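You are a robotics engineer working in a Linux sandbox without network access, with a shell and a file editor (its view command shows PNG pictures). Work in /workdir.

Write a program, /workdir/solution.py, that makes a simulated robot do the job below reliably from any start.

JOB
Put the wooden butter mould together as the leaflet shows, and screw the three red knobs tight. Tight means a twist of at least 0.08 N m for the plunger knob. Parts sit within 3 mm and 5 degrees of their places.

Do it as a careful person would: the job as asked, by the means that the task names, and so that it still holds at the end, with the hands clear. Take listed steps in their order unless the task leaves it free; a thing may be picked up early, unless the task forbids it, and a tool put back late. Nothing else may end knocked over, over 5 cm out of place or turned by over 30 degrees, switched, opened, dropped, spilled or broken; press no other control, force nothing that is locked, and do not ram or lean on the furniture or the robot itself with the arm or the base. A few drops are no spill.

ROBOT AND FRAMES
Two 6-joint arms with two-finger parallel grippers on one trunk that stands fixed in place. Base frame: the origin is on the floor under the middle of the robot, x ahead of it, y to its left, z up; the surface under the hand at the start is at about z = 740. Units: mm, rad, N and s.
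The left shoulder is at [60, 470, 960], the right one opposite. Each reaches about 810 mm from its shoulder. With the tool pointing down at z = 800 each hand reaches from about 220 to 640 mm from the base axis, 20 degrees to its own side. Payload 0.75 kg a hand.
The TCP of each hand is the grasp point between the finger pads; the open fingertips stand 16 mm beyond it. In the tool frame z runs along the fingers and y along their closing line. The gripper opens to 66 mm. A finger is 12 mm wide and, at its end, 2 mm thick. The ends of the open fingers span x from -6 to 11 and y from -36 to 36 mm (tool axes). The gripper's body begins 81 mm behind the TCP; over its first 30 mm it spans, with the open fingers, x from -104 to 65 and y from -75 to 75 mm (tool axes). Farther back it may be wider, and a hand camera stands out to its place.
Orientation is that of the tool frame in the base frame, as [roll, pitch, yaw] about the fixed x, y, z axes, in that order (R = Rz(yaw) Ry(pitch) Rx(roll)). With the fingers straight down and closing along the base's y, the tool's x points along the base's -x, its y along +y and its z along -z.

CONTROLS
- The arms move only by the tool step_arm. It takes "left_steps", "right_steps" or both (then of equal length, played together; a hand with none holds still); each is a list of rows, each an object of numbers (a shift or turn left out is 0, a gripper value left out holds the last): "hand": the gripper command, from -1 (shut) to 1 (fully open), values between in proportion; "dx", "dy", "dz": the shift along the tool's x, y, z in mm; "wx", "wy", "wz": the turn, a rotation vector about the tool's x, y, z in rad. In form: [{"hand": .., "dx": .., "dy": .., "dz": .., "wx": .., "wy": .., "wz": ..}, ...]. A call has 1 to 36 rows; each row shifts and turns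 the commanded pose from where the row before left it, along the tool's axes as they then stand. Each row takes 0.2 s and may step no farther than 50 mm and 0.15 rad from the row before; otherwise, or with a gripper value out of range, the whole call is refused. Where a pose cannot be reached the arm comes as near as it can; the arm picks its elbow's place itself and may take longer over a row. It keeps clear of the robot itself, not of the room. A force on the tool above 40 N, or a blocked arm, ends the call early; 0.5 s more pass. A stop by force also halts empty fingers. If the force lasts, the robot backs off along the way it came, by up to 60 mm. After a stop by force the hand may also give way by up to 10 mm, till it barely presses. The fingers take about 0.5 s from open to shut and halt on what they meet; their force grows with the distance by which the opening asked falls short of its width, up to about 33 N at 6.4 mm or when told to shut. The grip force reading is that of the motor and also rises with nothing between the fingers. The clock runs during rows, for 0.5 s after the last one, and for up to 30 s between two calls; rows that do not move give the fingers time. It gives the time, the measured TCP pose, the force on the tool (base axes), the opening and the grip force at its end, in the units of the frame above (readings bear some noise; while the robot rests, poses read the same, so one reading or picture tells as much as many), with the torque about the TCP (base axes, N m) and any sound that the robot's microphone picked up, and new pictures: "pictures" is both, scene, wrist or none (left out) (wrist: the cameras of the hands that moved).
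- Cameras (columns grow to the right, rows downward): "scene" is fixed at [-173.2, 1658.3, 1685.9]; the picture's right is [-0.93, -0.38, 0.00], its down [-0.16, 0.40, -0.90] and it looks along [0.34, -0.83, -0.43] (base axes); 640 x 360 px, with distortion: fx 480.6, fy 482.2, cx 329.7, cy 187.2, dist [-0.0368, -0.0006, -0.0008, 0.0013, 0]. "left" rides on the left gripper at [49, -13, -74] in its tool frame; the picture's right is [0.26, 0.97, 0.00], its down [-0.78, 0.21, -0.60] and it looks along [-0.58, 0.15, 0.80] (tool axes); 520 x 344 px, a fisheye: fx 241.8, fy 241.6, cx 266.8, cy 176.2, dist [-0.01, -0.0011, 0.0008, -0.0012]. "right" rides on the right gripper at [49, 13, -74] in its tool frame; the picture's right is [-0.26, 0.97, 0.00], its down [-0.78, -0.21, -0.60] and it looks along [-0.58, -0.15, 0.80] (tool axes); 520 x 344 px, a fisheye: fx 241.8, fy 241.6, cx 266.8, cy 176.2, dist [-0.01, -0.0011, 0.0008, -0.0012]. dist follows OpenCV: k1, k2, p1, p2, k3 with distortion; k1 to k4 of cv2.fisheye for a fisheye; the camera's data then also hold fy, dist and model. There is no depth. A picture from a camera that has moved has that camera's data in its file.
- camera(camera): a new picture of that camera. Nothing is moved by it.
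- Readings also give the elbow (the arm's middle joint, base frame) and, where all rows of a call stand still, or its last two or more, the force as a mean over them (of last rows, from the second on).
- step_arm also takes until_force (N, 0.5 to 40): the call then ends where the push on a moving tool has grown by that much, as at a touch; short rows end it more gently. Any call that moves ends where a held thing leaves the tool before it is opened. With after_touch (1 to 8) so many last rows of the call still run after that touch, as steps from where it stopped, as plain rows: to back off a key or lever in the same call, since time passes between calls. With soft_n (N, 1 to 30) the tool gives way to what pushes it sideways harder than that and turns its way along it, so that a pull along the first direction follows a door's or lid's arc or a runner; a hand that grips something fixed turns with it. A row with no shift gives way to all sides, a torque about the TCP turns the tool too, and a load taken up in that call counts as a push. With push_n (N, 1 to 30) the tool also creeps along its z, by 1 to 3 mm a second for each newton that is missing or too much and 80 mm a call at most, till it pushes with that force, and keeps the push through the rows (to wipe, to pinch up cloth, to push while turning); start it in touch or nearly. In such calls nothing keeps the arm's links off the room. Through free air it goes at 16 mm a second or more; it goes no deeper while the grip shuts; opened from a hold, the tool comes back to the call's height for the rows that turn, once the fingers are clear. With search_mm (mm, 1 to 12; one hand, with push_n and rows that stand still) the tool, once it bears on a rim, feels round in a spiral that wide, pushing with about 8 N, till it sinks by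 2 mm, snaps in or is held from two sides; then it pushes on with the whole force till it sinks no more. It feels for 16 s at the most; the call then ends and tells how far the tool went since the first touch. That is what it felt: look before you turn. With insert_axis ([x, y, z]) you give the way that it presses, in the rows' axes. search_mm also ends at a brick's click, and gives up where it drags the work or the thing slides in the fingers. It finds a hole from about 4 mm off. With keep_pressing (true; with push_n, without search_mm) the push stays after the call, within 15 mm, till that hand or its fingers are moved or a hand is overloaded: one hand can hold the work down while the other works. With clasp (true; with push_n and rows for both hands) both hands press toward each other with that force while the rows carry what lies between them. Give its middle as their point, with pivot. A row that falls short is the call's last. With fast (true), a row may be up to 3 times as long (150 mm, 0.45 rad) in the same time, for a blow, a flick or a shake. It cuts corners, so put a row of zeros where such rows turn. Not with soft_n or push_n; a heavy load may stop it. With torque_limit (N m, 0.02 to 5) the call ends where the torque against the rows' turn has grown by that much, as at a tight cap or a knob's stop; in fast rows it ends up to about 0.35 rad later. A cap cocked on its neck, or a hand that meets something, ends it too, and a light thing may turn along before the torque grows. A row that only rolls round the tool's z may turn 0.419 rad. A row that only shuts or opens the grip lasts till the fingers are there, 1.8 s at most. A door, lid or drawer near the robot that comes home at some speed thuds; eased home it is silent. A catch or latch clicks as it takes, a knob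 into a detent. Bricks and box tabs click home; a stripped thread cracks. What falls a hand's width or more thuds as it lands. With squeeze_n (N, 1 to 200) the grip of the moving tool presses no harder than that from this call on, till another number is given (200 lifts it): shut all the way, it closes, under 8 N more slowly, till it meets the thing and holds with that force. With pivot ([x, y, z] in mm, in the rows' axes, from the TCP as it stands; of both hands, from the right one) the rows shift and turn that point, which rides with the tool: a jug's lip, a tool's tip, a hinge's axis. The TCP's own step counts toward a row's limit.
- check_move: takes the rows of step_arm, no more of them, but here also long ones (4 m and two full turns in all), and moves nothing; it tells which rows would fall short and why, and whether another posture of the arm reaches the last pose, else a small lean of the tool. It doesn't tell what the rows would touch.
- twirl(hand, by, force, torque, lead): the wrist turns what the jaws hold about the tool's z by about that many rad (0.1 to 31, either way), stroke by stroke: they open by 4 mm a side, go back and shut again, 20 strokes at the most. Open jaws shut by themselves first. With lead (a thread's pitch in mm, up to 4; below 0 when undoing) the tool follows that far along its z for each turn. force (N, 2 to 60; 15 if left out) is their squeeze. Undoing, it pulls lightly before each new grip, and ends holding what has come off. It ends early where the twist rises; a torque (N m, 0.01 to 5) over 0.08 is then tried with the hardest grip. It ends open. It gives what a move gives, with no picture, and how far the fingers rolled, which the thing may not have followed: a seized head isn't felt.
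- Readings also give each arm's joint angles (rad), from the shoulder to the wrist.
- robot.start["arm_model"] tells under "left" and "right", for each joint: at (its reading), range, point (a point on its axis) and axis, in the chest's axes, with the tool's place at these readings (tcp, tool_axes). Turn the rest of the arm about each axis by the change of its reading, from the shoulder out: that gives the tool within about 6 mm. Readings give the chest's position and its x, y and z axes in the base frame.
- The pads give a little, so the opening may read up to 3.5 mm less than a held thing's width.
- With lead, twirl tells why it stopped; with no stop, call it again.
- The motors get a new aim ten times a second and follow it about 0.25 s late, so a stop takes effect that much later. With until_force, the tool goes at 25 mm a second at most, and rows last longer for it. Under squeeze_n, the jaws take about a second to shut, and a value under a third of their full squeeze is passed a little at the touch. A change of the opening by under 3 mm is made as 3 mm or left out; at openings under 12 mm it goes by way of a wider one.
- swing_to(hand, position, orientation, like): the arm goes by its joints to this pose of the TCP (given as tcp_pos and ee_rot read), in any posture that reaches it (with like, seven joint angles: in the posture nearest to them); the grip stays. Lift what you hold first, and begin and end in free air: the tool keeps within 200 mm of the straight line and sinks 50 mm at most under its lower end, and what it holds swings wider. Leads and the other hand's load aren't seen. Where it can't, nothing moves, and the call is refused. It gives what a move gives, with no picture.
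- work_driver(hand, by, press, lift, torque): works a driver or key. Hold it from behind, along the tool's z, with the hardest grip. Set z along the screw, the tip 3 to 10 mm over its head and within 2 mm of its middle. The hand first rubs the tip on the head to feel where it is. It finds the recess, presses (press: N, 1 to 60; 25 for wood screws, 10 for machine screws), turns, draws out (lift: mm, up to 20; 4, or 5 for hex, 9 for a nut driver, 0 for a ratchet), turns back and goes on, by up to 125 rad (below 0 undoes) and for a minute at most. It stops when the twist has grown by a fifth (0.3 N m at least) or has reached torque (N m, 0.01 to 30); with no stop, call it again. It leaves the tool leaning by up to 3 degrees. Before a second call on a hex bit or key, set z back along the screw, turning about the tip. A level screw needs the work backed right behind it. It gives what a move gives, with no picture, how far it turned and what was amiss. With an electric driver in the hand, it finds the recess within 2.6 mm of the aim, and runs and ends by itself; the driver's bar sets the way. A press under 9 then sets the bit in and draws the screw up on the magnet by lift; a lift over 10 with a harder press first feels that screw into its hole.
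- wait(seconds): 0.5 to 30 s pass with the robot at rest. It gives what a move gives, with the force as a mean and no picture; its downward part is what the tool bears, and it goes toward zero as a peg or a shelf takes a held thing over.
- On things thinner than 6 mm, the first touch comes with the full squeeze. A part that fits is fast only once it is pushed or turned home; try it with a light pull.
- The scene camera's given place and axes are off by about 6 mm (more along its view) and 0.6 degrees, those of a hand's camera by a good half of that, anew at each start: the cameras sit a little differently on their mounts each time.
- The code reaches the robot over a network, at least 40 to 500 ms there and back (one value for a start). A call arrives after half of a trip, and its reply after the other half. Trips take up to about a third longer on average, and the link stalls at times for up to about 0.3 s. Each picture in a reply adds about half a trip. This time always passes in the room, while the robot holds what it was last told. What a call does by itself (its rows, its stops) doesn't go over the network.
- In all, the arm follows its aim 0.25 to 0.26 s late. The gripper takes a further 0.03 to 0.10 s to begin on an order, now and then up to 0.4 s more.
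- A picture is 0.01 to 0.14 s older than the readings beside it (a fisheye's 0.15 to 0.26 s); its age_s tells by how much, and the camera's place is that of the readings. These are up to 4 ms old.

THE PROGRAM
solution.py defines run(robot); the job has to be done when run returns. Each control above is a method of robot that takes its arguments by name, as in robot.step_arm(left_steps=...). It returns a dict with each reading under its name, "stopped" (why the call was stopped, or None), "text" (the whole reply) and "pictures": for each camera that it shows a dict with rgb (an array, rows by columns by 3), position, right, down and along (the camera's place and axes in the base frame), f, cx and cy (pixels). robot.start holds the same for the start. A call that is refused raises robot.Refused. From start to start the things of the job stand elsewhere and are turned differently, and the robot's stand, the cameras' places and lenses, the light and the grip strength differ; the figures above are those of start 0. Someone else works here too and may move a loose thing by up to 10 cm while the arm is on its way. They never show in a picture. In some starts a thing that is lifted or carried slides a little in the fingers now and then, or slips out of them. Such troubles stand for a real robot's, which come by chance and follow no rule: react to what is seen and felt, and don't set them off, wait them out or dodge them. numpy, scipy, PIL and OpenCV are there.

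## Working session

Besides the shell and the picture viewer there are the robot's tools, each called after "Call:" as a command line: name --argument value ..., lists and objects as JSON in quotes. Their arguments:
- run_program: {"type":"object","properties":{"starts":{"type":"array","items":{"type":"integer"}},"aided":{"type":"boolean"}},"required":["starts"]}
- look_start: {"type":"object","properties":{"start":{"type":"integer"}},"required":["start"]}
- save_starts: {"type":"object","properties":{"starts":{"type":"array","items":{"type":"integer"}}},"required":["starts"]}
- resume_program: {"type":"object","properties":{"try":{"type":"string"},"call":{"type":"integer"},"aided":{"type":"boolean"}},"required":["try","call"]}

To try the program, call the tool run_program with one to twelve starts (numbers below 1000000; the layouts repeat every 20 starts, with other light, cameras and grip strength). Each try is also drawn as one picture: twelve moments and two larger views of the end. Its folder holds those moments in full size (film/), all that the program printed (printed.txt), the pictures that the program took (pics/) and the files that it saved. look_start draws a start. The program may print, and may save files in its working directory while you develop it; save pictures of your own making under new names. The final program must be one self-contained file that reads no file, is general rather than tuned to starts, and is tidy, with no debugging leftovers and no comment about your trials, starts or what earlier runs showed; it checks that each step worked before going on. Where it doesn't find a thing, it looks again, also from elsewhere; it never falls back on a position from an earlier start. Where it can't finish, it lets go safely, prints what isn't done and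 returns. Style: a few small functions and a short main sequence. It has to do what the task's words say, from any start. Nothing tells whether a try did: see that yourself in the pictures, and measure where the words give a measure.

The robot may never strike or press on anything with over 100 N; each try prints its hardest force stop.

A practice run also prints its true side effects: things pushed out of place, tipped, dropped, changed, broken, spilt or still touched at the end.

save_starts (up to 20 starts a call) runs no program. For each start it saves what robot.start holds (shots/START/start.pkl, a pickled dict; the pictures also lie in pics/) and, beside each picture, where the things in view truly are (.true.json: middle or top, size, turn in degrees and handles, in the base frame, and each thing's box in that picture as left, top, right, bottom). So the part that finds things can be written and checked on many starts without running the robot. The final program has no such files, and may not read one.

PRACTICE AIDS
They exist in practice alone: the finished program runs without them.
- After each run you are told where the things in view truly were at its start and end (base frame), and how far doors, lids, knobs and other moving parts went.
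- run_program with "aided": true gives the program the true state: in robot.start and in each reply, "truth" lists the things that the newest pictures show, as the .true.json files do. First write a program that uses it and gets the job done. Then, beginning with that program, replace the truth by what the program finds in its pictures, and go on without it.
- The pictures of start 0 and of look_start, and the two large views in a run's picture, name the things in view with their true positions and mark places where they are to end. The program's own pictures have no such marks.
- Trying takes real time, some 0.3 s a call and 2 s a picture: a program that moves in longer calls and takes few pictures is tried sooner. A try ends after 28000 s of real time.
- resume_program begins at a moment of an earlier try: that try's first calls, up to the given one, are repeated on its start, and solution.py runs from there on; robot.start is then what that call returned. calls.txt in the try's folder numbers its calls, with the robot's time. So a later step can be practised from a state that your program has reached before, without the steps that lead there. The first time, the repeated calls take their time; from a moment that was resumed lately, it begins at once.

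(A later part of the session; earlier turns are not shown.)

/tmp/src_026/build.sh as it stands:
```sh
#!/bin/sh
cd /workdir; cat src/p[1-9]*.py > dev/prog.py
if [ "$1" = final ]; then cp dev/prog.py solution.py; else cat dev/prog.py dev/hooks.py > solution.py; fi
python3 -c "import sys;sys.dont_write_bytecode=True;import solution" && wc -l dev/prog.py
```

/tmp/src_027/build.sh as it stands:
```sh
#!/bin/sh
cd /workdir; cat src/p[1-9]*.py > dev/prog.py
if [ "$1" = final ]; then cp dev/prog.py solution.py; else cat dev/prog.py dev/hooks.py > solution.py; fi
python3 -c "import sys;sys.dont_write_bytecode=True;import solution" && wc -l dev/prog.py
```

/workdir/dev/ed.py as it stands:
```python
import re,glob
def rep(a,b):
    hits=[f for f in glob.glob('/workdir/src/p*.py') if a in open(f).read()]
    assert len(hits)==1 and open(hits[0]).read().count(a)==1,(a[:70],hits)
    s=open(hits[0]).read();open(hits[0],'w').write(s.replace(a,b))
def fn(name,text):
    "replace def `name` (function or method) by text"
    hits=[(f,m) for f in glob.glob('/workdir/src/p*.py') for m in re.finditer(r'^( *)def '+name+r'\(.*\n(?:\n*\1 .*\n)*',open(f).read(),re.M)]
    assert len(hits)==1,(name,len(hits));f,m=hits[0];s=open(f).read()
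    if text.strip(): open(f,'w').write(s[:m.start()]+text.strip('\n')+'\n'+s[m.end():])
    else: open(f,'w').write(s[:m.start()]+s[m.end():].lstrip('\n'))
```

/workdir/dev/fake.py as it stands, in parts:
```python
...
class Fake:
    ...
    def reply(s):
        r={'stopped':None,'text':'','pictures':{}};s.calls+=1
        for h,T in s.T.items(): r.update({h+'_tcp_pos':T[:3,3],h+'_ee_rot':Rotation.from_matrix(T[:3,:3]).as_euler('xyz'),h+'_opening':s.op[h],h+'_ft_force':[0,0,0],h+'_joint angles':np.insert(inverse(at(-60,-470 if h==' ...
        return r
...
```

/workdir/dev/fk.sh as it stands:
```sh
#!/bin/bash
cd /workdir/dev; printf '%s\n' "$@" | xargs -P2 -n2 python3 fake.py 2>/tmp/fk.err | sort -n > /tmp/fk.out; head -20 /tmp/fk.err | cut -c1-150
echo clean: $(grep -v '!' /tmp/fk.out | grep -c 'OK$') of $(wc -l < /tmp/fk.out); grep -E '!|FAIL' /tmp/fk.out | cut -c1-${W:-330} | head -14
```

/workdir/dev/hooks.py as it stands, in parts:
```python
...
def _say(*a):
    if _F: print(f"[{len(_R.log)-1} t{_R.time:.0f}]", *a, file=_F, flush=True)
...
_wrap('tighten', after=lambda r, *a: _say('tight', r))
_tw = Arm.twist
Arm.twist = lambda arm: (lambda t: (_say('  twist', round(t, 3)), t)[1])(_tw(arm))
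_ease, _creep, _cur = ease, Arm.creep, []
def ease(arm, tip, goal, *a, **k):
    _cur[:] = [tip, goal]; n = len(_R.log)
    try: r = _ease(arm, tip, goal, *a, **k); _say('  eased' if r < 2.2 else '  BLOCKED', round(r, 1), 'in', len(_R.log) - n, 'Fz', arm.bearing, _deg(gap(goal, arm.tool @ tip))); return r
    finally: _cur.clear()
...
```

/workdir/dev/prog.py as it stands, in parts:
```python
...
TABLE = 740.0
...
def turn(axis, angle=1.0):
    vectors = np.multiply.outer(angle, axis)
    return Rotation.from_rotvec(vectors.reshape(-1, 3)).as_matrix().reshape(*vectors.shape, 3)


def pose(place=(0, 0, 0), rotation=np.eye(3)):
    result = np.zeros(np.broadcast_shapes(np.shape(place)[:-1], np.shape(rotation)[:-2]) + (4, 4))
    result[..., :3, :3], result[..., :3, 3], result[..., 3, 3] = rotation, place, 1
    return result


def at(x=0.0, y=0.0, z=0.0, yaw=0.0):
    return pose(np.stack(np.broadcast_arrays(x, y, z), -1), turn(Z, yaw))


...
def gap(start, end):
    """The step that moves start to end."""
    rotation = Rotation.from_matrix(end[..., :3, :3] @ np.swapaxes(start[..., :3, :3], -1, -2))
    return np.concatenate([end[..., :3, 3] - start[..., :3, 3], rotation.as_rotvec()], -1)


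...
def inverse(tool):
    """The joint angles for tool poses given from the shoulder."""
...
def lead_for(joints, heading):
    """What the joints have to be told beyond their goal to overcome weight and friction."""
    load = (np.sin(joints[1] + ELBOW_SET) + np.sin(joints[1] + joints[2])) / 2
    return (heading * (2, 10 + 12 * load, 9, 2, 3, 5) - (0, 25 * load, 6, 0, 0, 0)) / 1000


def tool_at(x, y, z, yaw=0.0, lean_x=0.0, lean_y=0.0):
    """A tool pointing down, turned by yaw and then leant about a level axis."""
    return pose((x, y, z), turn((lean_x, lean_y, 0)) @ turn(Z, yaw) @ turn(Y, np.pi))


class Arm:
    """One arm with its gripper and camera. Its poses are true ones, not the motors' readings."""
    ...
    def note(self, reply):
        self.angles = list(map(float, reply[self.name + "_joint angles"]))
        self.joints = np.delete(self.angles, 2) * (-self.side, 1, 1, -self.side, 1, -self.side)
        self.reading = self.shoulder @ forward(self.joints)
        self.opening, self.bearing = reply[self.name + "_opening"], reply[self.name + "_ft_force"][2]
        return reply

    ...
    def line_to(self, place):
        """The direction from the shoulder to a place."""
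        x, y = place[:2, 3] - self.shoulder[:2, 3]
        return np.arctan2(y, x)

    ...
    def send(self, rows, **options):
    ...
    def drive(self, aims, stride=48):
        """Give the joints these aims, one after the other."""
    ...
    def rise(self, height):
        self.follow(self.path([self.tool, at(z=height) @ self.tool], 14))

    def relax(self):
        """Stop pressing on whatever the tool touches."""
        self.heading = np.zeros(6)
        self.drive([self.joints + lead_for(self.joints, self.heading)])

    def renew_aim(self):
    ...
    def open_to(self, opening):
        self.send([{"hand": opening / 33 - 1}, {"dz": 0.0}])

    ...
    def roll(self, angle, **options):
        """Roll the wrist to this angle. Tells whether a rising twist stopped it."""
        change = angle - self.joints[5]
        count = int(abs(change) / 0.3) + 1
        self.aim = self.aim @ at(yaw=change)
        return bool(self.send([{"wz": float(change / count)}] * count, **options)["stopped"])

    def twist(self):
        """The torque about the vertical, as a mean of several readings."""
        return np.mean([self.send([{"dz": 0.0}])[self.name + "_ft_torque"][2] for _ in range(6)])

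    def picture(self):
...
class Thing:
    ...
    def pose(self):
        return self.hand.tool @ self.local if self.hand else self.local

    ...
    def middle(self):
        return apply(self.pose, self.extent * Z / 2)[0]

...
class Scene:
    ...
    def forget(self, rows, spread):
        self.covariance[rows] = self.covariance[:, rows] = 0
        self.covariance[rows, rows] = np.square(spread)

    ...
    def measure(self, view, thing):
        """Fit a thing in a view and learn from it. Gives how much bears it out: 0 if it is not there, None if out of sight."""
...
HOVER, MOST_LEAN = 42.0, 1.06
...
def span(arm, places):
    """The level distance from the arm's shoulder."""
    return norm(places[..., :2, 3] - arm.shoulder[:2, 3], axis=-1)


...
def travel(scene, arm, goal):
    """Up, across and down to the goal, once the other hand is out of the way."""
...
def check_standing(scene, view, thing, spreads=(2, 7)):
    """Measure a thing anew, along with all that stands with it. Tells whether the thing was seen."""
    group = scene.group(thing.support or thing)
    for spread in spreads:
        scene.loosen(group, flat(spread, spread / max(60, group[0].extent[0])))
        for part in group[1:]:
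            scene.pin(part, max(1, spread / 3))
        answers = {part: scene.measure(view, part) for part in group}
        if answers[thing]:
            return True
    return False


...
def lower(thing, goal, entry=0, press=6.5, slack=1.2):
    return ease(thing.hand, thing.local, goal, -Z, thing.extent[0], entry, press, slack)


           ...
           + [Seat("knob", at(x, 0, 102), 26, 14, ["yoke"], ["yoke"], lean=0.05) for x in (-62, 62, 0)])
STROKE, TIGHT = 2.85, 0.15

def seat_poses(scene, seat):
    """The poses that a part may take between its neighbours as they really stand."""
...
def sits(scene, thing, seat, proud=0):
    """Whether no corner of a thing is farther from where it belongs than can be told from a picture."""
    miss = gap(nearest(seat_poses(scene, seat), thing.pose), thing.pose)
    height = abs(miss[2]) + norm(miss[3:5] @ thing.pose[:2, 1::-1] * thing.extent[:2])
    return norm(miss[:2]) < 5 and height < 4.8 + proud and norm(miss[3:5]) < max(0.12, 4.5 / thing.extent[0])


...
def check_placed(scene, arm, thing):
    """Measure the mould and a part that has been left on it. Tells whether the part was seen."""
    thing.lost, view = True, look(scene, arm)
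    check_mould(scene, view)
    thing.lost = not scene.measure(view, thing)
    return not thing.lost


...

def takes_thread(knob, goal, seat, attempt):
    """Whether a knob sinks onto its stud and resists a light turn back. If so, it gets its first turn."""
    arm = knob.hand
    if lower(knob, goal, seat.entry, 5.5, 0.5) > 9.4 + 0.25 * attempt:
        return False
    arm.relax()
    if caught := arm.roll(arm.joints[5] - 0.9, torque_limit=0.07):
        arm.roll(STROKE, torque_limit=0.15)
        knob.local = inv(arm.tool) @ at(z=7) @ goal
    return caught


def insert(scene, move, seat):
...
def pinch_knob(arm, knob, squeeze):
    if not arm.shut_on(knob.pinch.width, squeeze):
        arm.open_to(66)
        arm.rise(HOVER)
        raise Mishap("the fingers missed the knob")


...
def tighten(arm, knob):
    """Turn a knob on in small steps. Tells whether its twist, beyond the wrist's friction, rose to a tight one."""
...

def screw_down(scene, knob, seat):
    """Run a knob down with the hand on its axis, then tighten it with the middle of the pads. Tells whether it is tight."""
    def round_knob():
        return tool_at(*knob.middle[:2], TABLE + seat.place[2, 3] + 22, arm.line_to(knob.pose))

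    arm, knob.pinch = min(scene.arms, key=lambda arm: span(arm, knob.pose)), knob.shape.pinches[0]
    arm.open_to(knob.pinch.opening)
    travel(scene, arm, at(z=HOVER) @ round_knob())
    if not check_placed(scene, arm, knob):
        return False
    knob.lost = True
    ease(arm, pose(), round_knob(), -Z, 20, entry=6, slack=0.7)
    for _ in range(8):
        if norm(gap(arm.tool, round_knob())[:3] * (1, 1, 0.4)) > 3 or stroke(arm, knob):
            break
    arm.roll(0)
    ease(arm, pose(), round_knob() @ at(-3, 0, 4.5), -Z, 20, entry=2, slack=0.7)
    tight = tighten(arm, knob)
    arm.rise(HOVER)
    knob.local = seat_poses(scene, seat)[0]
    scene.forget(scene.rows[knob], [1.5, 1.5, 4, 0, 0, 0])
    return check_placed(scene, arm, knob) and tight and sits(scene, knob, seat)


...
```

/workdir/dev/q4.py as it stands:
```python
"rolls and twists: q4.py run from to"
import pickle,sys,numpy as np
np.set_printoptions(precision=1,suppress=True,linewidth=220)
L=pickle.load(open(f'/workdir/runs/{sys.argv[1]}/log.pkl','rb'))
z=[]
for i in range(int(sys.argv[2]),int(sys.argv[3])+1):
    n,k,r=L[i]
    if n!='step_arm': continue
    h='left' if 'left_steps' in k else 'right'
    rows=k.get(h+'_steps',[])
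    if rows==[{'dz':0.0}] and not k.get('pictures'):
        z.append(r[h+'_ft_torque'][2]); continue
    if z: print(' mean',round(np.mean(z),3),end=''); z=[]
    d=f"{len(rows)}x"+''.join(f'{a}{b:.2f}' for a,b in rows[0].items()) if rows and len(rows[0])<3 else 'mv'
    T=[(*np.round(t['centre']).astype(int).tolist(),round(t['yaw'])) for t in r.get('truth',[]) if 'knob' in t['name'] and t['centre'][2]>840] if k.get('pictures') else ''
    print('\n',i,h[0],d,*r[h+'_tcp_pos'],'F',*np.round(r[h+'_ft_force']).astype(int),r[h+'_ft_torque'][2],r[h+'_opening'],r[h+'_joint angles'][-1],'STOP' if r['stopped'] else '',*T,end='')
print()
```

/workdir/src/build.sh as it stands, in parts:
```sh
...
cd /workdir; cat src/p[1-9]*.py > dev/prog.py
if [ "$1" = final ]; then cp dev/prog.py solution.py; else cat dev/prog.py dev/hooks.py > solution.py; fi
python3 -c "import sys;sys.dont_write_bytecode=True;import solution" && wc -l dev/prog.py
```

```bash
cd /workdir/src; cat p4_vision.py p5_scene.py
```

```text
# ---------------------------------------------------------------------------------------------
# Pictures

class View:
    """A picture from a hand's camera, with the posture in which it was taken."""

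    def __init__(self, arm, picture, mask_fingers=True):
        self.arm, self.joints, self.lens = arm, arm.joints, picture
        self.image = cv2.GaussianBlur(np.asarray(picture["rgb"], np.float32), (0, 0), 0.6)
        self.logs = np.log(cv2.GaussianBlur(self.image, (0, 0), 1) + 6)
        rows, columns = np.indices(self.image.shape[:2])
        blind = np.uint8(np.hypot(columns - picture["cx"], rows - picture["cy"]) > 255)
        blind[[0, -1]] = blind[:, [0, -1]] = 1
        for side, z in product((1, -1), range(15, -80, -5)) if mask_fingers else ():
            self.paint(blind, apply(arm.tool, finger_points(arm.opening, side, (z, z - 5))))
        self.free = cv2.dilate(blind, np.ones((9, 9))) == 0
        self.colours = {}

    @property
    def camera(self):
        return self.arm.camera_for(self.joints, self.arm.errors)

    def project(self, points):
        """The pixels of points given in the camera's frame."""
        radius = np.maximum(np.hypot(points[..., 0], points[..., 1]), 1e-9)
        angle = np.arctan2(radius, points[..., 2])
        scale = angle * np.polyval([*self.lens["dist"][::-1], 1], np.minimum(angle, 1.5) ** 2) / radius
        return points[..., :2] * scale[..., None] * (self.lens["f"], self.lens["fy"]) + (self.lens["cx"], self.lens["cy"])

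    def pixels(self, points):
        return self.project(apply(inv(self.camera), points))

    def index(self, pixels):
        column, row = np.moveaxis(np.rint(pixels).astype(int), -1, 0)
        return np.clip(row, 0, self.free.shape[0] - 1), np.clip(column, 0, self.free.shape[1] - 1)

    def paint(self, mask, points):
        cv2.fillConvexPoly(mask, cv2.convexHull(np.rint(self.pixels(points)).astype(np.int32)), 1)

    def table_samples(self):
        where = self.index(self.pixels(grid(range(240, 700, 12), range(-480, 600, 12), [TABLE])))
        return self.logs[where][self.free[where]]

    def sort_colours(self, table):
        """Mark each material by its hue beside the table's, in a way that shade hardly changes."""
        red, green, blue = np.moveaxis(self.logs - table, -1, 0)
        yellow = green - blue
        hue = red - green - 0.55 * yellow
        self.colours = {"pale": (hue < -0.033) & (abs(yellow - 0.11) < 0.21), "dark": (hue > 0.045) & (hue < 0.19),
                        "russet": (hue > 0.19) & (hue < 0.52), "red": hue > 0.52,
                        "white": (yellow < -0.17) & (hue < 0.1) & (green > -0.2), "any": self.free}
        return self

    @cached_property
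    def slopes(self):
        """How much of an edge, from 0 to 1, lies across each of eight directions near each pixel."""
        across, down = cv2.Sobel(self.logs, -1, 1, 0), cv2.Sobel(self.logs, -1, 0, 1)
        xx, xy, yy = [(a * b).sum(2) for a, b in ((across, across), (across, down), (down, down))]
        squares = [c * c * xx + 2 * c * s * xy + s * s * yy for c, s in turn(Z, np.arange(8) * np.pi / 8)[:, :2, 0].tolist()]
        return np.array([cv2.GaussianBlur(np.sqrt(np.clip(square, 0, 1)), (0, 0), 1.3) for square in squares])

    def lines(self, frame, edges):
        """The pixel, normal and length in the picture of edge samples whose frame is given from the camera."""
        pixels = self.project(apply(frame, edges[:, 0]))
        run = self.project(apply(frame, edges[:, 0] + edges[:, 1])) - pixels
        return pixels, unit(run)[:, ::-1] * (-1, 1), norm(run, axis=1)

    def crossings(self, pixels, normals, reach):
        """The offsets and strengths of the picture's edges along each normal."""
        offsets, along = np.arange(-reach - 1, reach + 1.1, 0.5), normals[:, None, ::-1] * (1, -1)
        spots = pixels[:, None] + offsets[:, None] * normals[:, None]
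        profile = np.mean([cv2.remap(self.image, np.float32(spots + shift * along), None, cv2.INTER_CUBIC,
                                     borderMode=cv2.BORDER_REPLICATE) for shift in (-1.2, 0, 1.2)], 0)
        slope = norm(profile[:, 4:] - profile[:, :-4], axis=2)
        before, here, after = slope[:, :-2], slope[:, 1:-1], slope[:, 2:]
        peak = (here > before) & (here >= after)
        contrast = (here / (norm(profile[:, 3:-3], axis=2) + 40)) ** 2
        return (offsets[3:-3] + peak * 0.25 * (before - after) / np.minimum(before - 2 * here + after, -1e-6),
                peak * contrast / (contrast + 0.07 ** 2))


def some(edges, count):
    """So many samples, spread evenly along the edges."""
    return edges[np.argsort(RANDOM.random(len(edges)) / norm(edges[:, 1], axis=1))[:count]]


def flesh(edges, depth=2.5):
    """Points just inside a body, behind its edges."""
    return edges[:, 0] - depth * unit(edges[:, 2] + edges[:, 3])


def hidden(eye, points, things, margin=-0.35):
    """Which points have one of the things between them and the eye."""
    result = np.zeros(len(points), bool)
    for thing in things:
        start = apply(inv(thing.pose), points)
        way = unit(apply(inv(thing.pose), eye) - start) + 1e-9
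        low, high = [(corner - start[:, None]) / way[:, None]
                     for corner in (thing.boxes[:, 0] - margin, thing.boxes[:, 1] + margin)]
        result |= (np.maximum(low, high).min(2) > np.maximum(np.minimum(low, high).max(2), 1)).any(1)
    return result


def visible_edges(view, thing, things):
    edges, eye = thing.shape.edges, view.camera[:3, 3]
    facing = np.einsum("nij,nj->ni", edges[:, 2:], apply(inv(thing.pose), eye) - edges[:, 0]) > 0
    sharp = (edges[:, 2] * edges[:, 3]).sum(1) < 0.75
    edges = edges[facing.any(1) & (sharp | ~facing.all(1))]
    edges = edges[view.free[view.index(view.pixels(apply(thing.pose, edges[:, 0])))]]
    return edges[~hidden(eye, apply(thing.pose, edges[:, 0]), things)]


def colour_samples(view, thing, things):
    """Whether the picture has the thing's colour, at points where the thing should be in plain sight."""
    points = apply(thing.pose, flesh(some(visible_edges(view, thing, things), 300)))
    others = [other for other in things if other is not thing]
    where = view.index(view.pixels(points[~hidden(view.camera[:3, 3], points, others, 2)]))
    return view.colours[thing.shape.colour][where]


def evolve(score, poses, root, scales, move=moved):
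    """The best pose that breeding finds; root turns unit noise into steps."""
    for scale in scales:
        best = poses[np.argsort(-score(poses))[:20]]
        poses = np.concatenate([best, move(np.repeat(best, 15, 0), scale * RANDOM.normal(size=(15 * len(best), 6)) @ root.T)])
    return poses[score(poses).argmax()]


def likeness(view, thing, edges):
    """A function that scores poses of a thing, given from the camera, by its edges and colour."""
    normals = view.lines(inv(view.camera) @ thing.pose, edges)[1]
    direction = np.rint(np.arctan2(normals[:, 1], normals[:, 0]) * 8 / np.pi).astype(int) % 8
    colour = np.where(view.free, view.colours[thing.shape.colour], 0.7)

    def score(poses):
        on, inside = [view.index(view.project(apply(poses, points))) for points in (edges[:, 0], flesh(edges))]
        return (np.where(view.free[on], view.slopes[(direction, *on)], 0.25) + 0.5 * colour[inside]).sum(1)

    return score


def rough_fit(view, outer, edges, covariance):
    """Where, within the covariance, the first of the things in edges stands if all move as one."""
    first, total, root = next(iter(edges)), sum(map(len, edges.values())), np.linalg.cholesky(covariance)
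    count = min(total, 100 + 30 * len(edges))
    parts = [(likeness(view, thing, some(seen, count * len(seen) // total)), inv(first.pose) @ thing.pose)
             for thing, seen in edges.items()]

    def score(poses):
        strain = ((gap(first.local, poses) @ inv(root).T) ** 2).sum(1)
        return sum(part(outer @ poses @ offset) for part, offset in parts) / count - 0.002 * strain

    return evolve(score, moved(first.local, 1.2 * RANDOM.normal(size=(800, 6)) @ root.T), root, (0.5, 0.3, 0.15, 0.08))


def lonely(pixels, normals):
    """Which edge samples have no parallel edge so near that the two would blur together."""
    pairs = cKDTree(pixels).query_pairs(4.0, output_type="ndarray")
    one, other = pairs.T
    apart = abs(((pixels[one] - pixels[other]) * normals[one]).sum(1))
    crowded = (abs((normals[one] * normals[other]).sum(1)) > 0.9) & (apart > 0.5) & (apart < 2.6)
    return ~np.isin(np.arange(len(pixels)), pairs[crowded])


def fine_fit(view, outer, prior, start, edges, covariance):
    """Pull the edges onto the picture's. Gives the step from the prior, its information, the share matched and of how much."""
    step, stiffness = gap(prior, start), inv(covariance)
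    for blur in (2.5, 1.5, 1.0, 0.8):
        pixels, normals, lengths = view.lines(outer @ moved(prior, step), edges)
        offsets, strengths = view.crossings(pixels, normals, round(2 * blur + 2))
        worth = np.minimum(lengths / 5, 1) * np.where(lonely(pixels, normals), 1, 0.1)
        nudged = view.project(apply(outer @ moved(prior, step + 1e-5 * np.eye(6)), edges[:, 0]))
        slope, first = ((nudged - pixels) * normals).sum(2).T / 1e-5, step
        for _ in range(5):
            misses = offsets - (slope @ (step - first))[:, None]
            pulls = strengths * np.exp(-0.5 * (misses / blur) ** 2)
            pull = pulls.sum(1) + 1e-9
            matched = worth * pull / (pull + 0.3)
            weighted = slope.T * matched / blur ** 2
            step = step + np.linalg.solve(weighted @ slope + stiffness, weighted @ ((pulls * misses).sum(1) / pull) - stiffness @ step)
    return step, weighted @ slope, matched.sum() / worth.sum(), worth.sum()


# ---------------------------------------------------------------------------------------------
# What is known of the table

ASTRAY = np.array([4, 4, 4, 0.07, 0.07, 0.07])


class Thing:
    """A thing whose local pose is given from the hand that holds it, or else in the base frame."""

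    def __init__(self, name, local, support=None, shape=None):
        self.name, self.local, self.support, self.hand = name, local, support, None
        self.shape = shape or SHAPES[name]
        self.boxes = np.array(self.shape.boxes, float).reshape(-1, 2, 3)
        self.extent = self.boxes[:, 1].max(0, initial=0)
        self.place, self.play = local, flat(1, 1 / 80)
        self.pinch, self.lost = None, True

    @property
    def pose(self):
        return self.hand.tool @ self.local if self.hand else self.local

    @property
    def middle(self):
        return apply(self.pose, self.extent * Z / 2)[0]

    @property
    def upright(self):
        return self.pose[2, 2] > 0.98

    def points(self, place):
        return apply(place, self.shape.edges[:, 0])

    def correct(self, step):
        self.local = moved(self.local, step)


class Scene:
    """A Kalman filter over the arms' errors and the things' poses."""

    FIT_NOISE = np.diag([0.12] * 3 + [0.0015] * 3) ** 2

    def __init__(self, robot):
        self.arms = [Arm(robot, "left", 1), Arm(robot, "right", -1)]
        self.things, self.fixtures = [], [Thing("trunk", at(z=TABLE))]
        self.rows, self.covariance, self.table_colour = {}, np.zeros((0, 0)), {}
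        self.working = self.arms[1]
        for arm in self.arms:
            self.enter(arm, arm.SPREAD)

    def enter(self, item, spread):
        self.rows[item] = len(self.covariance) + np.arange(len(spread))
        self.covariance = np.pad(self.covariance, (0, len(spread)))
        self.forget(self.rows[item], spread)

    def forget(self, rows, spread):
        self.covariance[rows] = self.covariance[:, rows] = 0
        self.covariance[rows, rows] = np.square(spread)

    def add(self, name, local, support=None):
        self.things.append(Thing(name, local, support))
        self.enter(self.things[-1], np.zeros(6))
        return self.things[-1]

    @property
    def base(self):
        return self.named("base")[0]

    def named(self, *names):
        return [thing for thing in self.things if thing.name in names]

    def group(self, thing):
        """A thing and all that it bears."""
        return [thing] + [other for other in self.things if other.support is thing]

    def obstacles(self, *but):
        return [thing for thing in self.things + self.fixtures if thing not in but and not thing.hand]

    def loosen(self, things, spread, centre=None):
        """Allow for the things having moved as one, turning about centre or about the first of them."""
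        root = np.zeros((len(self.covariance), 6))
        for thing in things:
            root[self.rows[thing]] = lever(things[0].local[:3, 3] if centre is None else centre, thing.local) * spread
        self.covariance += root @ root.T

    def pin(self, thing, play):
        """Take a thing to be in its place on its support, but for some play."""
        thing.local = thing.support.local @ thing.place
        rows, source = self.rows[thing], self.rows[thing.support]
        link = lever(thing.support.local[:3, 3], thing.local)
        self.covariance[rows] = link @ self.covariance[source]
        self.covariance[:, rows] = self.covariance[:, source] @ link.T
        self.loosen([thing], play * thing.play)

    def remember(self):
        return deepcopy((self.covariance, [arm.errors for arm in self.arms], [thing.local for thing in self.things]))

    def recall(self, memory):
        self.covariance, errors, places = deepcopy(memory)
        for arm, error in zip(self.arms, errors):
            arm.errors = error
        for thing, place in zip(self.things, places):
            thing.local = place

    def open_view(self, view):
        """The arm's play is new in each posture."""
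        view.arm.errors[18:] = 0
        self.forget(self.rows[view.arm][18:], view.arm.SPREAD[18:])

    def sensitivity(self, view, thing):
        """The frame of the thing's local pose from the camera, and how the state shifts the thing as seen."""
        def outer(errors):
            return inv(moved(arm.mount, errors[12:18]) if thing.hand else arm.camera_for(view.joints, errors))

        arm, slope = view.arm, np.zeros((6, len(self.covariance)))
        nudged = np.array([outer(arm.errors + nudge) for nudge in 1e-6 * np.eye(len(arm.errors))])
        slope[:, self.rows[arm]] = gap(thing.local, inv(outer(arm.errors)) @ nudged @ thing.local).T / 1e-6
        slope[:, self.rows[thing]] = np.eye(6)
        return outer(arm.errors), slope

    def measure(self, view, thing):
        """Fit a thing in a view and learn from it. Gives how much bears it out: 0 if it is not there, None if out of sight."""
        if len(visible_edges(view, thing, self.things)) < 25:
            return None
        prior, (outer, slope) = thing.local, self.sensitivity(view, thing)
        before = slope @ self.covariance @ slope.T + self.FIT_NOISE
        group = self.group(thing)
        start = rough_fit(view, outer, {part: visible_edges(view, part, self.things) for part in group}, before)
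        put_group(group, start)
        edges = some(visible_edges(view, thing, self.things), 400)
        put_group(group, prior)
        if len(edges) < 25:
            return None
        step, information, matched, amount = fine_fit(view, outer, prior, start, edges, before)
        put_group(group, moved(prior, step))
        samples = colour_samples(view, thing, self.things)
        put_group(group, prior)
        coloured = (samples.sum() + 3) / (len(samples) + 5)
        if not credible(matched, coloured, step @ inv(before) @ step):
            return 0
        gain = self.covariance @ slope.T @ inv(before)
        self.covariance -= gain @ (before - inv(inv(before) + information)) @ gain.T
        self.covariance = (self.covariance + self.covariance.T) / 2
        for item, rows in self.rows.items():
            item.correct(gain[rows] @ step)
        return amount * (matched - 0.4) * coloured


def credible(matched, coloured, strain):
    return matched > 0.5 and coloured > 0.35 and strain < 40


def find_camera(scene, arm, picture):
    """Learn how the camera sits on the hand from the outline of the fingers."""
    view = View(arm, {**picture, "rgb": np.maximum(picture["rgb"], 52)}, mask_fingers=False)
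    view.colours["black"] = view.image[..., 0] < 75
    fingers = Thing("fingers", pose(), shape=fingers_shape(arm.opening))
    fingers.hand = arm
    scene.enter(fingers, np.zeros(6))
    return scene.measure(view, fingers)


def evidence(view, colour, known):
    """Per pixel: whether it shows the colour on no known thing, and whether it tells anything."""
    alike, unlike = np.zeros((2, *view.free.shape), np.uint8)
    for thing in known:
        for corners in thing.boxes if thing.shape.colour == colour or thing.extent[2] > 25 else ():
            points = grid(*np.linspace(*corners, 3).T)
            view.paint(alike if thing.shape.colour == colour else unlike, apply(thing.pose, points))
    alike, unlike = [cv2.dilate(mask, np.ones((5, 5))) > 0 for mask in (alike, unlike)]
    shown = view.colours[colour] & view.free & ~alike
    return np.dstack([shown, shown | view.free & ~alike & ~unlike])


def agreement(views, colour, known):
    """A function that tells how well the views agree that sets of points have this colour."""
    maps = [evidence(view, colour, known) for view in views]

    def share(points):
        counts = sum(shown[view.index(view.pixels(points))].mean(-2) for view, shown in zip(views, maps))
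        return counts[..., 0] / (counts[..., 1] + 0.7)

    return share


def table_points(*heights):
    return grid(range(190, 860, 7), range(-570, 680, 7), np.add(heights, TABLE))


def likely_spots(share, count, *heights):
    spots = table_points(*heights)
    odds = share(spots[:, None]) ** 6 + 1e-12
    return RANDOM.choice(spots, count, p=odds / odds.sum())


def search(views, group, known, rest):
    """The pose on the table at which a group of things, lying as rest says, explains its colours best."""
    parts = {}
    for thing in group:
        if thing.shape.colour != "any":
            points = flesh(some(thing.shape.edges, 20 + 40 // len(group)))
            parts.setdefault(thing.shape.colour, []).extend(apply(inv(group[0].pose) @ thing.pose, points))
    tests = [(agreement(views, colour, known), np.array(points)) for colour, points in parts.items()]
    share, body = tests[0][0], apply(rest, tests[0][1])
    height = np.percentile(body[:, 2], 30)
    x, y, _ = likely_spots(share, 1200, height).T
    anchor = RANDOM.choice(body[np.argsort(abs(body[:, 2] - height))[:25]], 1200) * RANDOM.random((1200, 1))
    poses = at(x, y, TABLE, RANDOM.uniform(0, 2 * np.pi, 1200)) @ at(-anchor[:, 0], -anchor[:, 1]) @ rest
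    return evolve(lambda poses: sum(share(apply(poses, points)) for share, points in tests),
                  poses, np.diag(flat(1, 1 / norm(body[:, :2], axis=1).max())), (18, 12, 7, 4, 2))


def search_anyhow(views, thing, known):
    """The likeliest poses, leaning or lying on anything, at which a thing just fills what shows of its colour."""
    share, edges = agreement(views, thing.shape.colour, known), some(thing.shape.edges, 100)
    inside, outside, half = flesh(edges, 2), flesh(edges, -3), thing.extent * (1, 1, 0.5)
    root = np.diag(np.r_[1, 1, 1, 1 / np.sqrt(half @ half - half ** 2)])

    def score(poses):
        points = apply(poses, inside)
        return share(points) - 0.6 * share(apply(poses, outside)) - 0.02 * np.maximum(0, TABLE - points[..., 2].min(-1))

    def move(poses, steps):
        return poses @ at(z=half[2]) @ moved(pose(), steps) @ at(z=-half[2])

    found = []
    for spots in likely_spots(share, (5, 2000), 6, 26, 45, 70, 105):
        poses = pose(spots, Rotation.from_quat(RANDOM.normal(size=(len(spots), 4))).as_matrix()) @ at(z=-half[2])
        best = evolve(score, poses, root, np.geomspace(14, 3, 10), move)
        found += [evolve(score, move(best, np.r_[0, 0, 0, np.pi * flip])[None], root, np.geomspace(5, 0.7, 7), move)
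                  for flip in (0 * X, X, Y)]
    return sorted(found, key=score, reverse=True)


def floats(thing, place, others):
    return min(thing.points(place)[:, 2].min() - TABLE, clearance(thing.points(place), others)) > 10


def doubles(scene, thing):
    """Whether a thing has been fitted onto another of its kind."""
    return any(norm(other.middle - thing.middle) < 9 for other in scene.named(thing.name)
               if other is not thing and not other.lost)


def put_group(group, place):
    change = place @ inv(group[0].local)
    for thing in group:
        thing.local = change @ thing.local


def confirm(scene, views, group, guesses):
    """Fit a group at the best of some guesses (pose, spread). Nothing is learnt if the views bear out none of them."""
    before = scene.remember()
    outcomes = [(0, before)]
    for place, spread in guesses:
        put_group(group, place)
        scene.loosen(group, spread)
        near, fits = [view for view in views if norm(place[:3, 3] - view.camera[:3, 3]) < 480], []
        for view in sorted(near, key=lambda view: -len(visible_edges(view, group[0], scene.obstacles(*group)))):
            scene.open_view(view)
            fits += [fit for thing in group if (fit := scene.measure(view, thing)) is not None]
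        if len(fits) >= 3 * fits.count(0) + 2 and not doubles(scene, group[0]):
            odds = (1 + 0.12 * place[2, 2]) * 0.97 ** np.count_nonzero(spread)
            outcomes.append((sum(fits) * odds, scene.remember()))
        scene.recall(before)
    scene.recall(max(outcomes, key=lambda outcome: outcome[0])[1])
    for thing in group:
        thing.lost &= len(outcomes) == 1
    return len(outcomes) > 1


def find_leaflet(scene, views):
    """The leaflet stands where its white sheet shows, with bare table just outside its foot."""
    share = agreement(views, "white", [])
    sheet = grid([0], np.linspace(-204, 204, 9), (6, 12, 18, 60, 120, 200)) @ turn(Y, -0.35)
    outside = np.vstack([grid([-8], np.linspace(-200, 200, 9), [0]), grid((0, 15), (-222, 222), [0])])
    x, y, _ = likely_spots(share, 1500, 3).T
    poses = at(x, y, TABLE, np.arctan2(y, x) + RANDOM.uniform(-0.6, 0.6, len(x)))
    place = evolve(lambda poses: share(apply(poses, sheet)) - 0.5 * share(apply(poses, outside)),
                   poses, np.diag(flat(1, 0.005)), np.geomspace(30, 2, 8))
    scene.fixtures.append(Thing("leaflet", place @ at(100)))


def stock(scene):
    """Enter the things of the job, as groups that stand together, the larger of a colour first."""
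    scene.add("base", pose())
    for name, plates in RACKS.items():
        rack = scene.add(name, pose())
        for y, kind in plates.items():
            scene.loosen([scene.add(kind, at(0, y, 8), rack)], flat(1, 0.01))
    for name in ["yoke"] + ["plunger"] * 3 + ["knob"] * 3:
        scene.add(name, pose())
    return [scene.group(thing) for thing in scene.things if not thing.support]


def tipped(thing, rotation):
    """The pose of a thing that is turned from upright and touches a level surface."""
    place = pose(rotation=turn(rotation))
    return at(z=-thing.points(place)[:, 2].min()) @ place


def guesses(scene, views, group, anyhow=True):
    """Poses, with their spreads, at which a group may stand on the table or a single part may lie."""
    first, known = group[0], [thing for thing in scene.things if thing not in group and not thing.lost]
    anyhow, spread = anyhow and first.name not in ("base", *RACKS), flat(12, 12 / first.extent[0])
    found = [(search(views, group, known, tipped(first, rest)), spread) for rest in (0 * X, *first.shape.rests * anyhow)]
    places = [first.pose, *search_anyhow(views, first, known)] if anyhow else []
    return found + [(place, ASTRAY) for place in places if not floats(first, place, known)][:8]


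def identify(scene, views, thing):
    """Find a thing in the views, with all that it stands with. A plate may also have left its rack."""
    group = scene.group(thing.support or thing)
    found = confirm(scene, views, group, guesses(scene, views, group))
    if not thing.support or thing.support.name not in RACKS:
        return found
    if found and confirm(scene, views, [thing], [(thing.pose, ASTRAY / 4)]):
        return True
    if found := confirm(scene, views, [thing], guesses(scene, views, [thing])):
        thing.support = None
    return found


def map_table(scene, views):
    """Find all things in the first views. Fitting them also calibrates the arms."""
    for arm in scene.arms:
        scene.table_colour[arm] = np.median(np.vstack([view.table_samples() for view in views if view.arm is arm]), 0)
    for view in views:
        view.sort_colours(scene.table_colour[view.arm])
    doubtful = []
    for group in stock(scene):
        found = guesses(scene, views, group, anyhow=False)
        put_group(group, found[0][0])
        if not confirm(scene, views, group, found):
            doubtful += group
        for thing in group:
            thing.lost = False
    for thing in doubtful:
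        thing.lost = True
    find_leaflet(scene, views)
```

View /workdir/runs/027_start16/ov_0390.jpg

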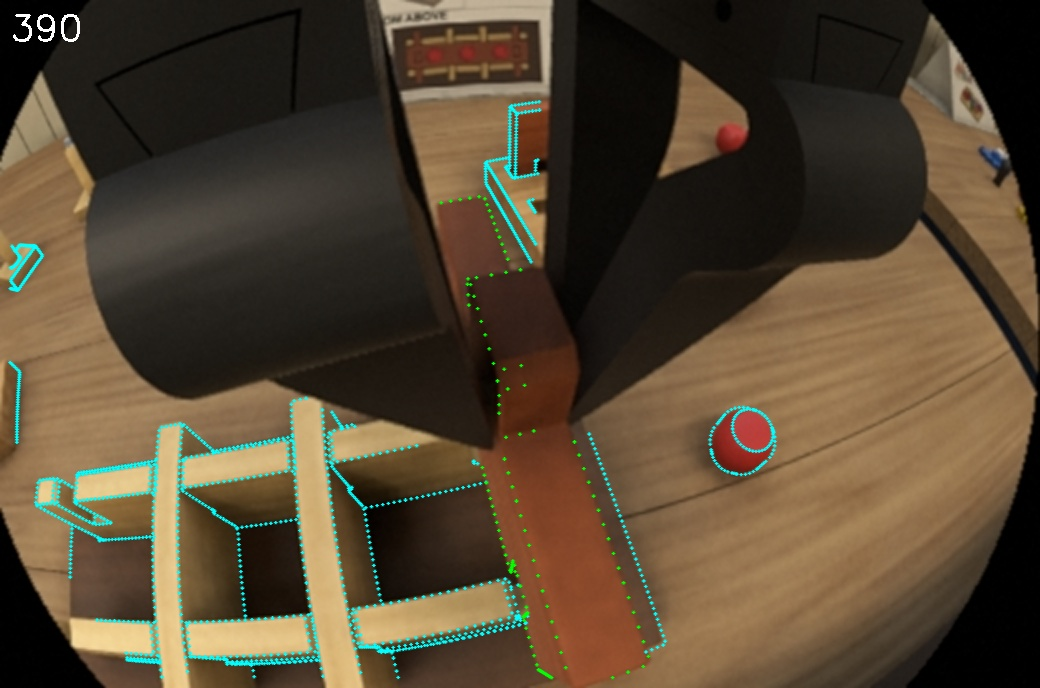

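```bash
cd /workdir/src; PYTHONPATH=../dev python3 - <<'E'
from ed import *
rep('''    """Measure a thing anew, along with all that stands with it. Tells whether the thing was seen."""''',
    '''    """Measure a thing anew, along with all that stands with it. Tells whether it, or much of what it bears, was seen."""''')
rep('''        answers = {part: scene.measure(view, part) for part in group}
        if answers[thing]:
''','''        seen = [part for part in group if scene.measure(view, part)]
        if thing in seen or sum(part.support is thing for part in seen) > max(2, len(group) / 2):
''')
rep('''        self.opening, self.bearing = reply[self.name + "_opening"], reply[self.name + "_ft_force"][2]
''','''        self.opening = reply[self.name + "_opening"]
        self.bearing, self.twist = reply[self.name + "_ft_force"][2], reply[self.name + "_ft_torque"][2]
''')
rep('''    def twist(self):
        """The torque about the vertical, as a mean of several readings."""
        return np.mean([self.send([{"dz": 0.0}])[self.name + "_ft_torque"][2] for _ in range(6)])
''','''    def mean_twist(self, count):
        """The torque about the vertical, as the mean of so many readings."""
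        return np.mean([self.send([{"dz": 0.0}])[self.name + "_ft_torque"][2] for _ in range(count)])
''')
rep('STROKE, TIGHT = 2.85, 0.15','STROKE, TIGHT = 2.85, 0.17')
fn('stroke','''def run_down(arm, knob, tool):
    """Turn a knob with a light grip, stroke by stroke, while the hand keeps its place. Tells whether it came to its stop."""
    ease(arm, pose(), tool, -Z, 20, entry=7, slack=0.7)
    arm.relax()
    for _ in range(8):
        if norm(gap(arm.tool, tool)[:3] * (1, 1, 0.5)) > 3:
            break
        arm.roll(-STROKE)
        pinch_knob(arm, knob, 18)
        stopped = arm.roll(STROKE, torque_limit=0.1)
        arm.open_to(knob.pinch.opening)
        if stopped:
            return True
    return False
''')
fn('tighten','''def tighten(arm, knob, tool):
    """Turn a knob on in small steps. Tells whether its twist, beyond the wrist's friction, rose to a tight one."""
    arm.roll(0)
    ease(arm, pose(), tool, -Z, 20, entry=2, slack=0.7)
    arm.relax()
    arm.roll(arm.joints[5] + 0.05)
    enough = max(0.01, arm.mean_twist(8)) + TIGHT
    pinch_knob(arm, knob, 200)
    for _ in range(100):
        arm.roll(arm.joints[5] + 0.012)
        if tight := arm.twist > enough and arm.mean_twist(4) > enough:
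            break
    arm.open_to(knob.pinch.opening)
    return tight
''')
fn('screw_down','''def screw_down(scene, knob, seat):
    """Run a knob down with the hand on its axis, then tighten it with the middle of the pads. Tells whether it is tight."""
    def round_knob():
        return tool_at(*knob.middle[:2], TABLE + seat.place[2, 3] + 21, arm.line_to(knob.pose))

    arm, knob.pinch = min(scene.arms, key=lambda arm: span(arm, knob.pose)), knob.shape.pinches[0]
    arm.open_to(knob.pinch.opening)
    travel(scene, arm, at(z=HOVER) @ round_knob())
    if not check_placed(scene, arm, knob):
        return False
    knob.lost = True
    tight = run_down(arm, knob, round_knob()) and tighten(arm, knob, round_knob() @ at(-3, 0, 3.5))
    arm.rise(HOVER)
    knob.local = seat_poses(scene, seat)[0]
    scene.forget(scene.rows[knob], [1.5, 1.5, 4, 0, 0, 0])
    return check_placed(scene, arm, knob) and tight and sits(scene, knob, seat)
''')
E
cd ..; python3 - <<'E'
s=open('dev/hooks.py').read()
s=s.replace('''_tw = Arm.twist
Arm.twist = lambda arm: (lambda t: (_say('  twist', round(t, 3)), t)[1])(_tw(arm))''','''_tw = Arm.mean_twist
Arm.mean_twist = lambda arm, n: (lambda t: (_say('  twist', round(t, 3)), t)[1])(_tw(arm, n))''')
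open('dev/hooks.py','w').write(s)
E
cat dev/fake.py | cut -c1-260
```

```text
"kinematic dry run of the job logic with perfect perception"
from dv import *
import json
class Fake:
    class Refused(Exception):pass
    def __init__(s):
        s.start=pickle.load(open('/workdir/shots/0/start.pkl','rb'));s.op={'left':66,'right':66};s.rows=0;s.calls=0
        s.T={h:pose(s.start[h+'_tcp_pos'],Rotation.from_euler('xyz',s.start[h+'_ee_rot']).as_matrix()) for h in s.op}
    def reply(s):
        r={'stopped':None,'text':'','pictures':{}};s.calls+=1
        for h,T in s.T.items(): r.update({h+'_tcp_pos':T[:3,3],h+'_ee_rot':Rotation.from_matrix(T[:3,:3]).as_euler('xyz'),h+'_opening':s.op[h],h+'_ft_force':[0,0,0],h+'_joint angles':np.insert(inverse(at(-60,-470 if h=='left' else 470,-960)@T)*((-1,1,1,-1,1,-1
        return r
    def step_arm(s,**k):
        for h in s.op:
            for w in k.get(h+'_steps',[]):
                v=np.array([w.get(n,0) for n in('dx','dy','dz','wx','wy','wz')],float);assert norm(v[:3])<=50 and (norm(v[3:])<=.15 or len(w)==1)
                s.T[h]=s.T[h]@moved(pose(),v);s.rows+=1
                q=inverse(at(-60,-470 if h=='left' else 470,-960)@s.T[h]);assert q[1]<1.225 and abs(q[5])<3.03 and q[4]>.08 and q[2]>.4,q
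                if 'hand' in w:s.op[h]=33*(w['hand']+1) or s.width
        return s.reply()
    def swing_to(s,hand,position,orientation,like): s.T[hand]=pose(position,Rotation.from_euler('xyz',orientation).as_matrix());return s.reply()
    def twirl(s,**k): return s.reply()
def layout(k):
    T={}
    src=[json.load(open(f'/workdir/shots/{k}/pics/000_{c}.true.json'))['things'] for c in('scene','left','right')]
    f=f'/workdir/dev/truth{k}.pkl'
    if os.path.exists(f):src.append(pickle.load(open(f,'rb')))
    for t in sum(src,[]):
        if t['name'] in NAME:T[NAME[t['name']],tuple(t['centre'][:2])]=at(*t['centre'][:2],round(t['foot_top_z'][0]),np.radians(t['yaw']))
    D={}
    for (n,_),P in T.items():D.setdefault(n,[]).append(P)
    if 'long rack' not in D:D['long rack']=[at(z=-8)@(D['side'][0]+D['side'][1])/2]
    return D
def go(k,tweak=None,seed=0):
    R=Fake();D=layout(k);out=[];rg=np.random.default_rng(seed);prog.RANDOM=rg
    if tweak:tweak(D)
    W=at(400)@at(*rg.normal(0,2,2),0,rg.normal(0,.005))@at(-400) if seed else pose()
    def mt(scene,views):
        stock(scene)
        for t in scene.things:t.local=D[t.name].pop() if D[t.name] else at(300,-400,740);t.lost=False
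        b=scene.named('base')[0]
        L=Thing('leaflet',at(800,b.pose[1,3]+40,TABLE))
        if os.path.exists(f'/workdir/dev/leaf{k}.pkl'):L.local=pickle.load(open(f'/workdir/dev/leaf{k}.pkl','rb'))@at(100)
        else:
            while min(room(L.extent,L.pose,t) for t in scene.things)<25:L.local=at(5)@L.local
        scene.fixtures.append(L)
        for t in scene.things+[L]:t.local=W@t.local
        if seed:
            for a in scene.arms:a.errors[:12]=rg.normal(size=12)*a.SPREAD[:12]*.9
        go.scene=scene
    def tk(scene,m):
        R.width=m.pinch.width;out.append(f"{m.thing.name[:2]}{m.arm.name[0].upper()}{np.degrees(tilt(m.thing.pose@m.grip)):.0f}"+('' if m.goal[2,3]>741 else '~' if not m.pinch.lifts else '_'));_take(scene,m)
        if m.thing.name=='base':out[-1]+='(%d,%d,%d)'%(*m.goal[:2,3],np.degrees(gap(m.thing.pose,m.goal)[5]))
    def low(arm,tip,goal,*a,**k):arm.follow(np.array([goal@inv(tip)]));return 0
    def ident(scene,views,t):
        for p in scene.group(t.support or t):p.lost=False
        if not views:out.append('NOVIEW')
        return True
    def st(arm,knob):_stroke(arm,knob);return True
    prog.map_table=mt;prog.take=tk;prog.ease=low;prog.lead_for=lambda *a:np.zeros(6);Scene.measure=lambda *a:True;prog.View=lambda *a:None;Arm.picture=lambda s:None;prog.find_camera=lambda *a:True
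    prog.look=lambda *a:None;prog.check_standing=prog.check_held=prog.tighten=lambda *a:True;prog.identify=ident;prog.takes_thread=prog.goes_home;prog.stroke=st
    prog.print=lambda *a:out.append('OK' if 'together' in a[0] else '!'+str(a[0])[:60])
    t0=time.time()
    try:prog.run(R)
    except Exception as e:
        out.append('FAIL '+repr(e))
        if not isinstance(e,(Mishap,Unfinished)):import traceback;traceback.print_exc()
    print(k,seed,round(time.time()-t0),R.calls,R.rows,' '.join(out),flush=True)
_take=prog.take;_stroke=prog.stroke
if __name__=='__main__':
    for k in sys.argv[1:]:go(int(k)%100,seed=int(k)//100)
```

```bash
cd /workdir/src; PYTHONPATH=../dev python3 - <<'E'
from ed import *
fn('takes_thread','''def takes_thread(knob, goal, seat, attempt):
    """Whether a knob, pressed lightly onto its stud, resists a turn back. If so, it gets its first turn."""
    arm = knob.hand
    if lower(knob, goal, seat.entry, 5.5, 0.5) > 11.5:
        return False
    arm.relax(0.5)
    if caught := arm.roll(arm.joints[5] - 1.2, torque_limit=0.07):
        arm.relax()
        arm.roll(STROKE, torque_limit=0.15)
        knob.local = inv(arm.tool) @ at(z=7) @ goal
    return caught
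''')
rep('''    def relax(self):
        """Stop pressing on whatever the tool touches."""
        self.heading = np.zeros(6)
        self.drive([self.joints + lead_for(self.joints, self.heading)])
''','''    def relax(self, keep=0.0):
        """Stop pressing on whatever the tool touches, or keep only this share of the push."""
        self.heading = np.zeros(6)
        easy = self.joints + lead_for(self.joints, self.heading)
        self.drive([easy + keep * (inverse(inv(self.shoulder) @ self.aim) - easy)])
''')
E
cd ..; sed -i 's/    def st(arm,knob):_stroke(arm,knob);return True/    def st(arm,knob,tool):_stroke(arm,knob,tool);return True/; s/prog.stroke=st/prog.run_down=st/; s/_stroke=prog.stroke/_stroke=prog.run_down/; s/h+._ft_force.:\[0,0,0\],/&h+"_ft_torque":[0,0,0],/' dev/fake.py; src/build.sh; dev/fk.sh 0 1; cat /tmp/fk.out | cut -c1-300; python3 dev/q4.py 027_start41 1050 1104 | grep -B2 wz | cut -c1-100
```

```text
1702 dev/prog.py
clean: 2 of 2
0 0 32 571 2823 baL0~(309,-44,0) siL0 siL5 diR0 diR0 enR5 enR5 plL0 plL30_ plL15 plL60_ plL0 yoL20~ yoL0 knR0 knR0 knR40_ knR0 OK
1 0 24 524 2657 baL0~(332,-20,27) siL0 siL0 diR0 diR0 enR0 enR15 plL20 plL20 plL25 yoL20~ yoL0 knR0 knR0 knR55_ knR0 OK
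 1052 r mv 332.5 -24.7 870.5 F -1 -1 6 -0.01 28.9 0.017 
 1053 r mv 332.6 -24.6 870.4 F -1 -2 1 0.01 28.9 0.017 
 1054 r 4xwz-0.23 332.7 -24.9 870.4 F -3 -4 0 -0.03 28.9 -0.874 
--
 1067 r mv 332.8 -24.7 870.5 F -7 -10 6 0.02 28.9 0.021 
 1068 r mv 332.2 -25.3 870.4 F -5 -9 -2 0.01 28.9 0.021 
 1069 r 4xwz-0.23 333.3 -25.5 870.9 F -2 -4 -1 -0.06 28.9 -0.871 
--
 1085 r mv 334.0 -24.7 870.3 F 3 6 11 -0.03 28.9 0.021 
 1086 r mv 334.1 -24.6 870.3 F -2 -1 5 -0.02 28.9 0.021 
 1087 r 4xwz-0.23 334.0 -24.4 870.2 F 2 4 0 -0.02 28.9 -0.869 
--
 1101 r mv 334.9 -24.5 868.1 F 5 6 9 0.0 28.9 0.031 
 1102 r mv 335.0 -24.6 868.0 F -2 -2 2 -0.04 28.9 0.033 
 1103 r 4xwz-0.23 333.0 -24.9 867.9 F 0 -1 3 0.05 29.2 -0.12 STOP
 1104 r 10xwz0.30 332.8 -23.4 867.9 F 2 3 0 0.04 28.9 2.847 
```

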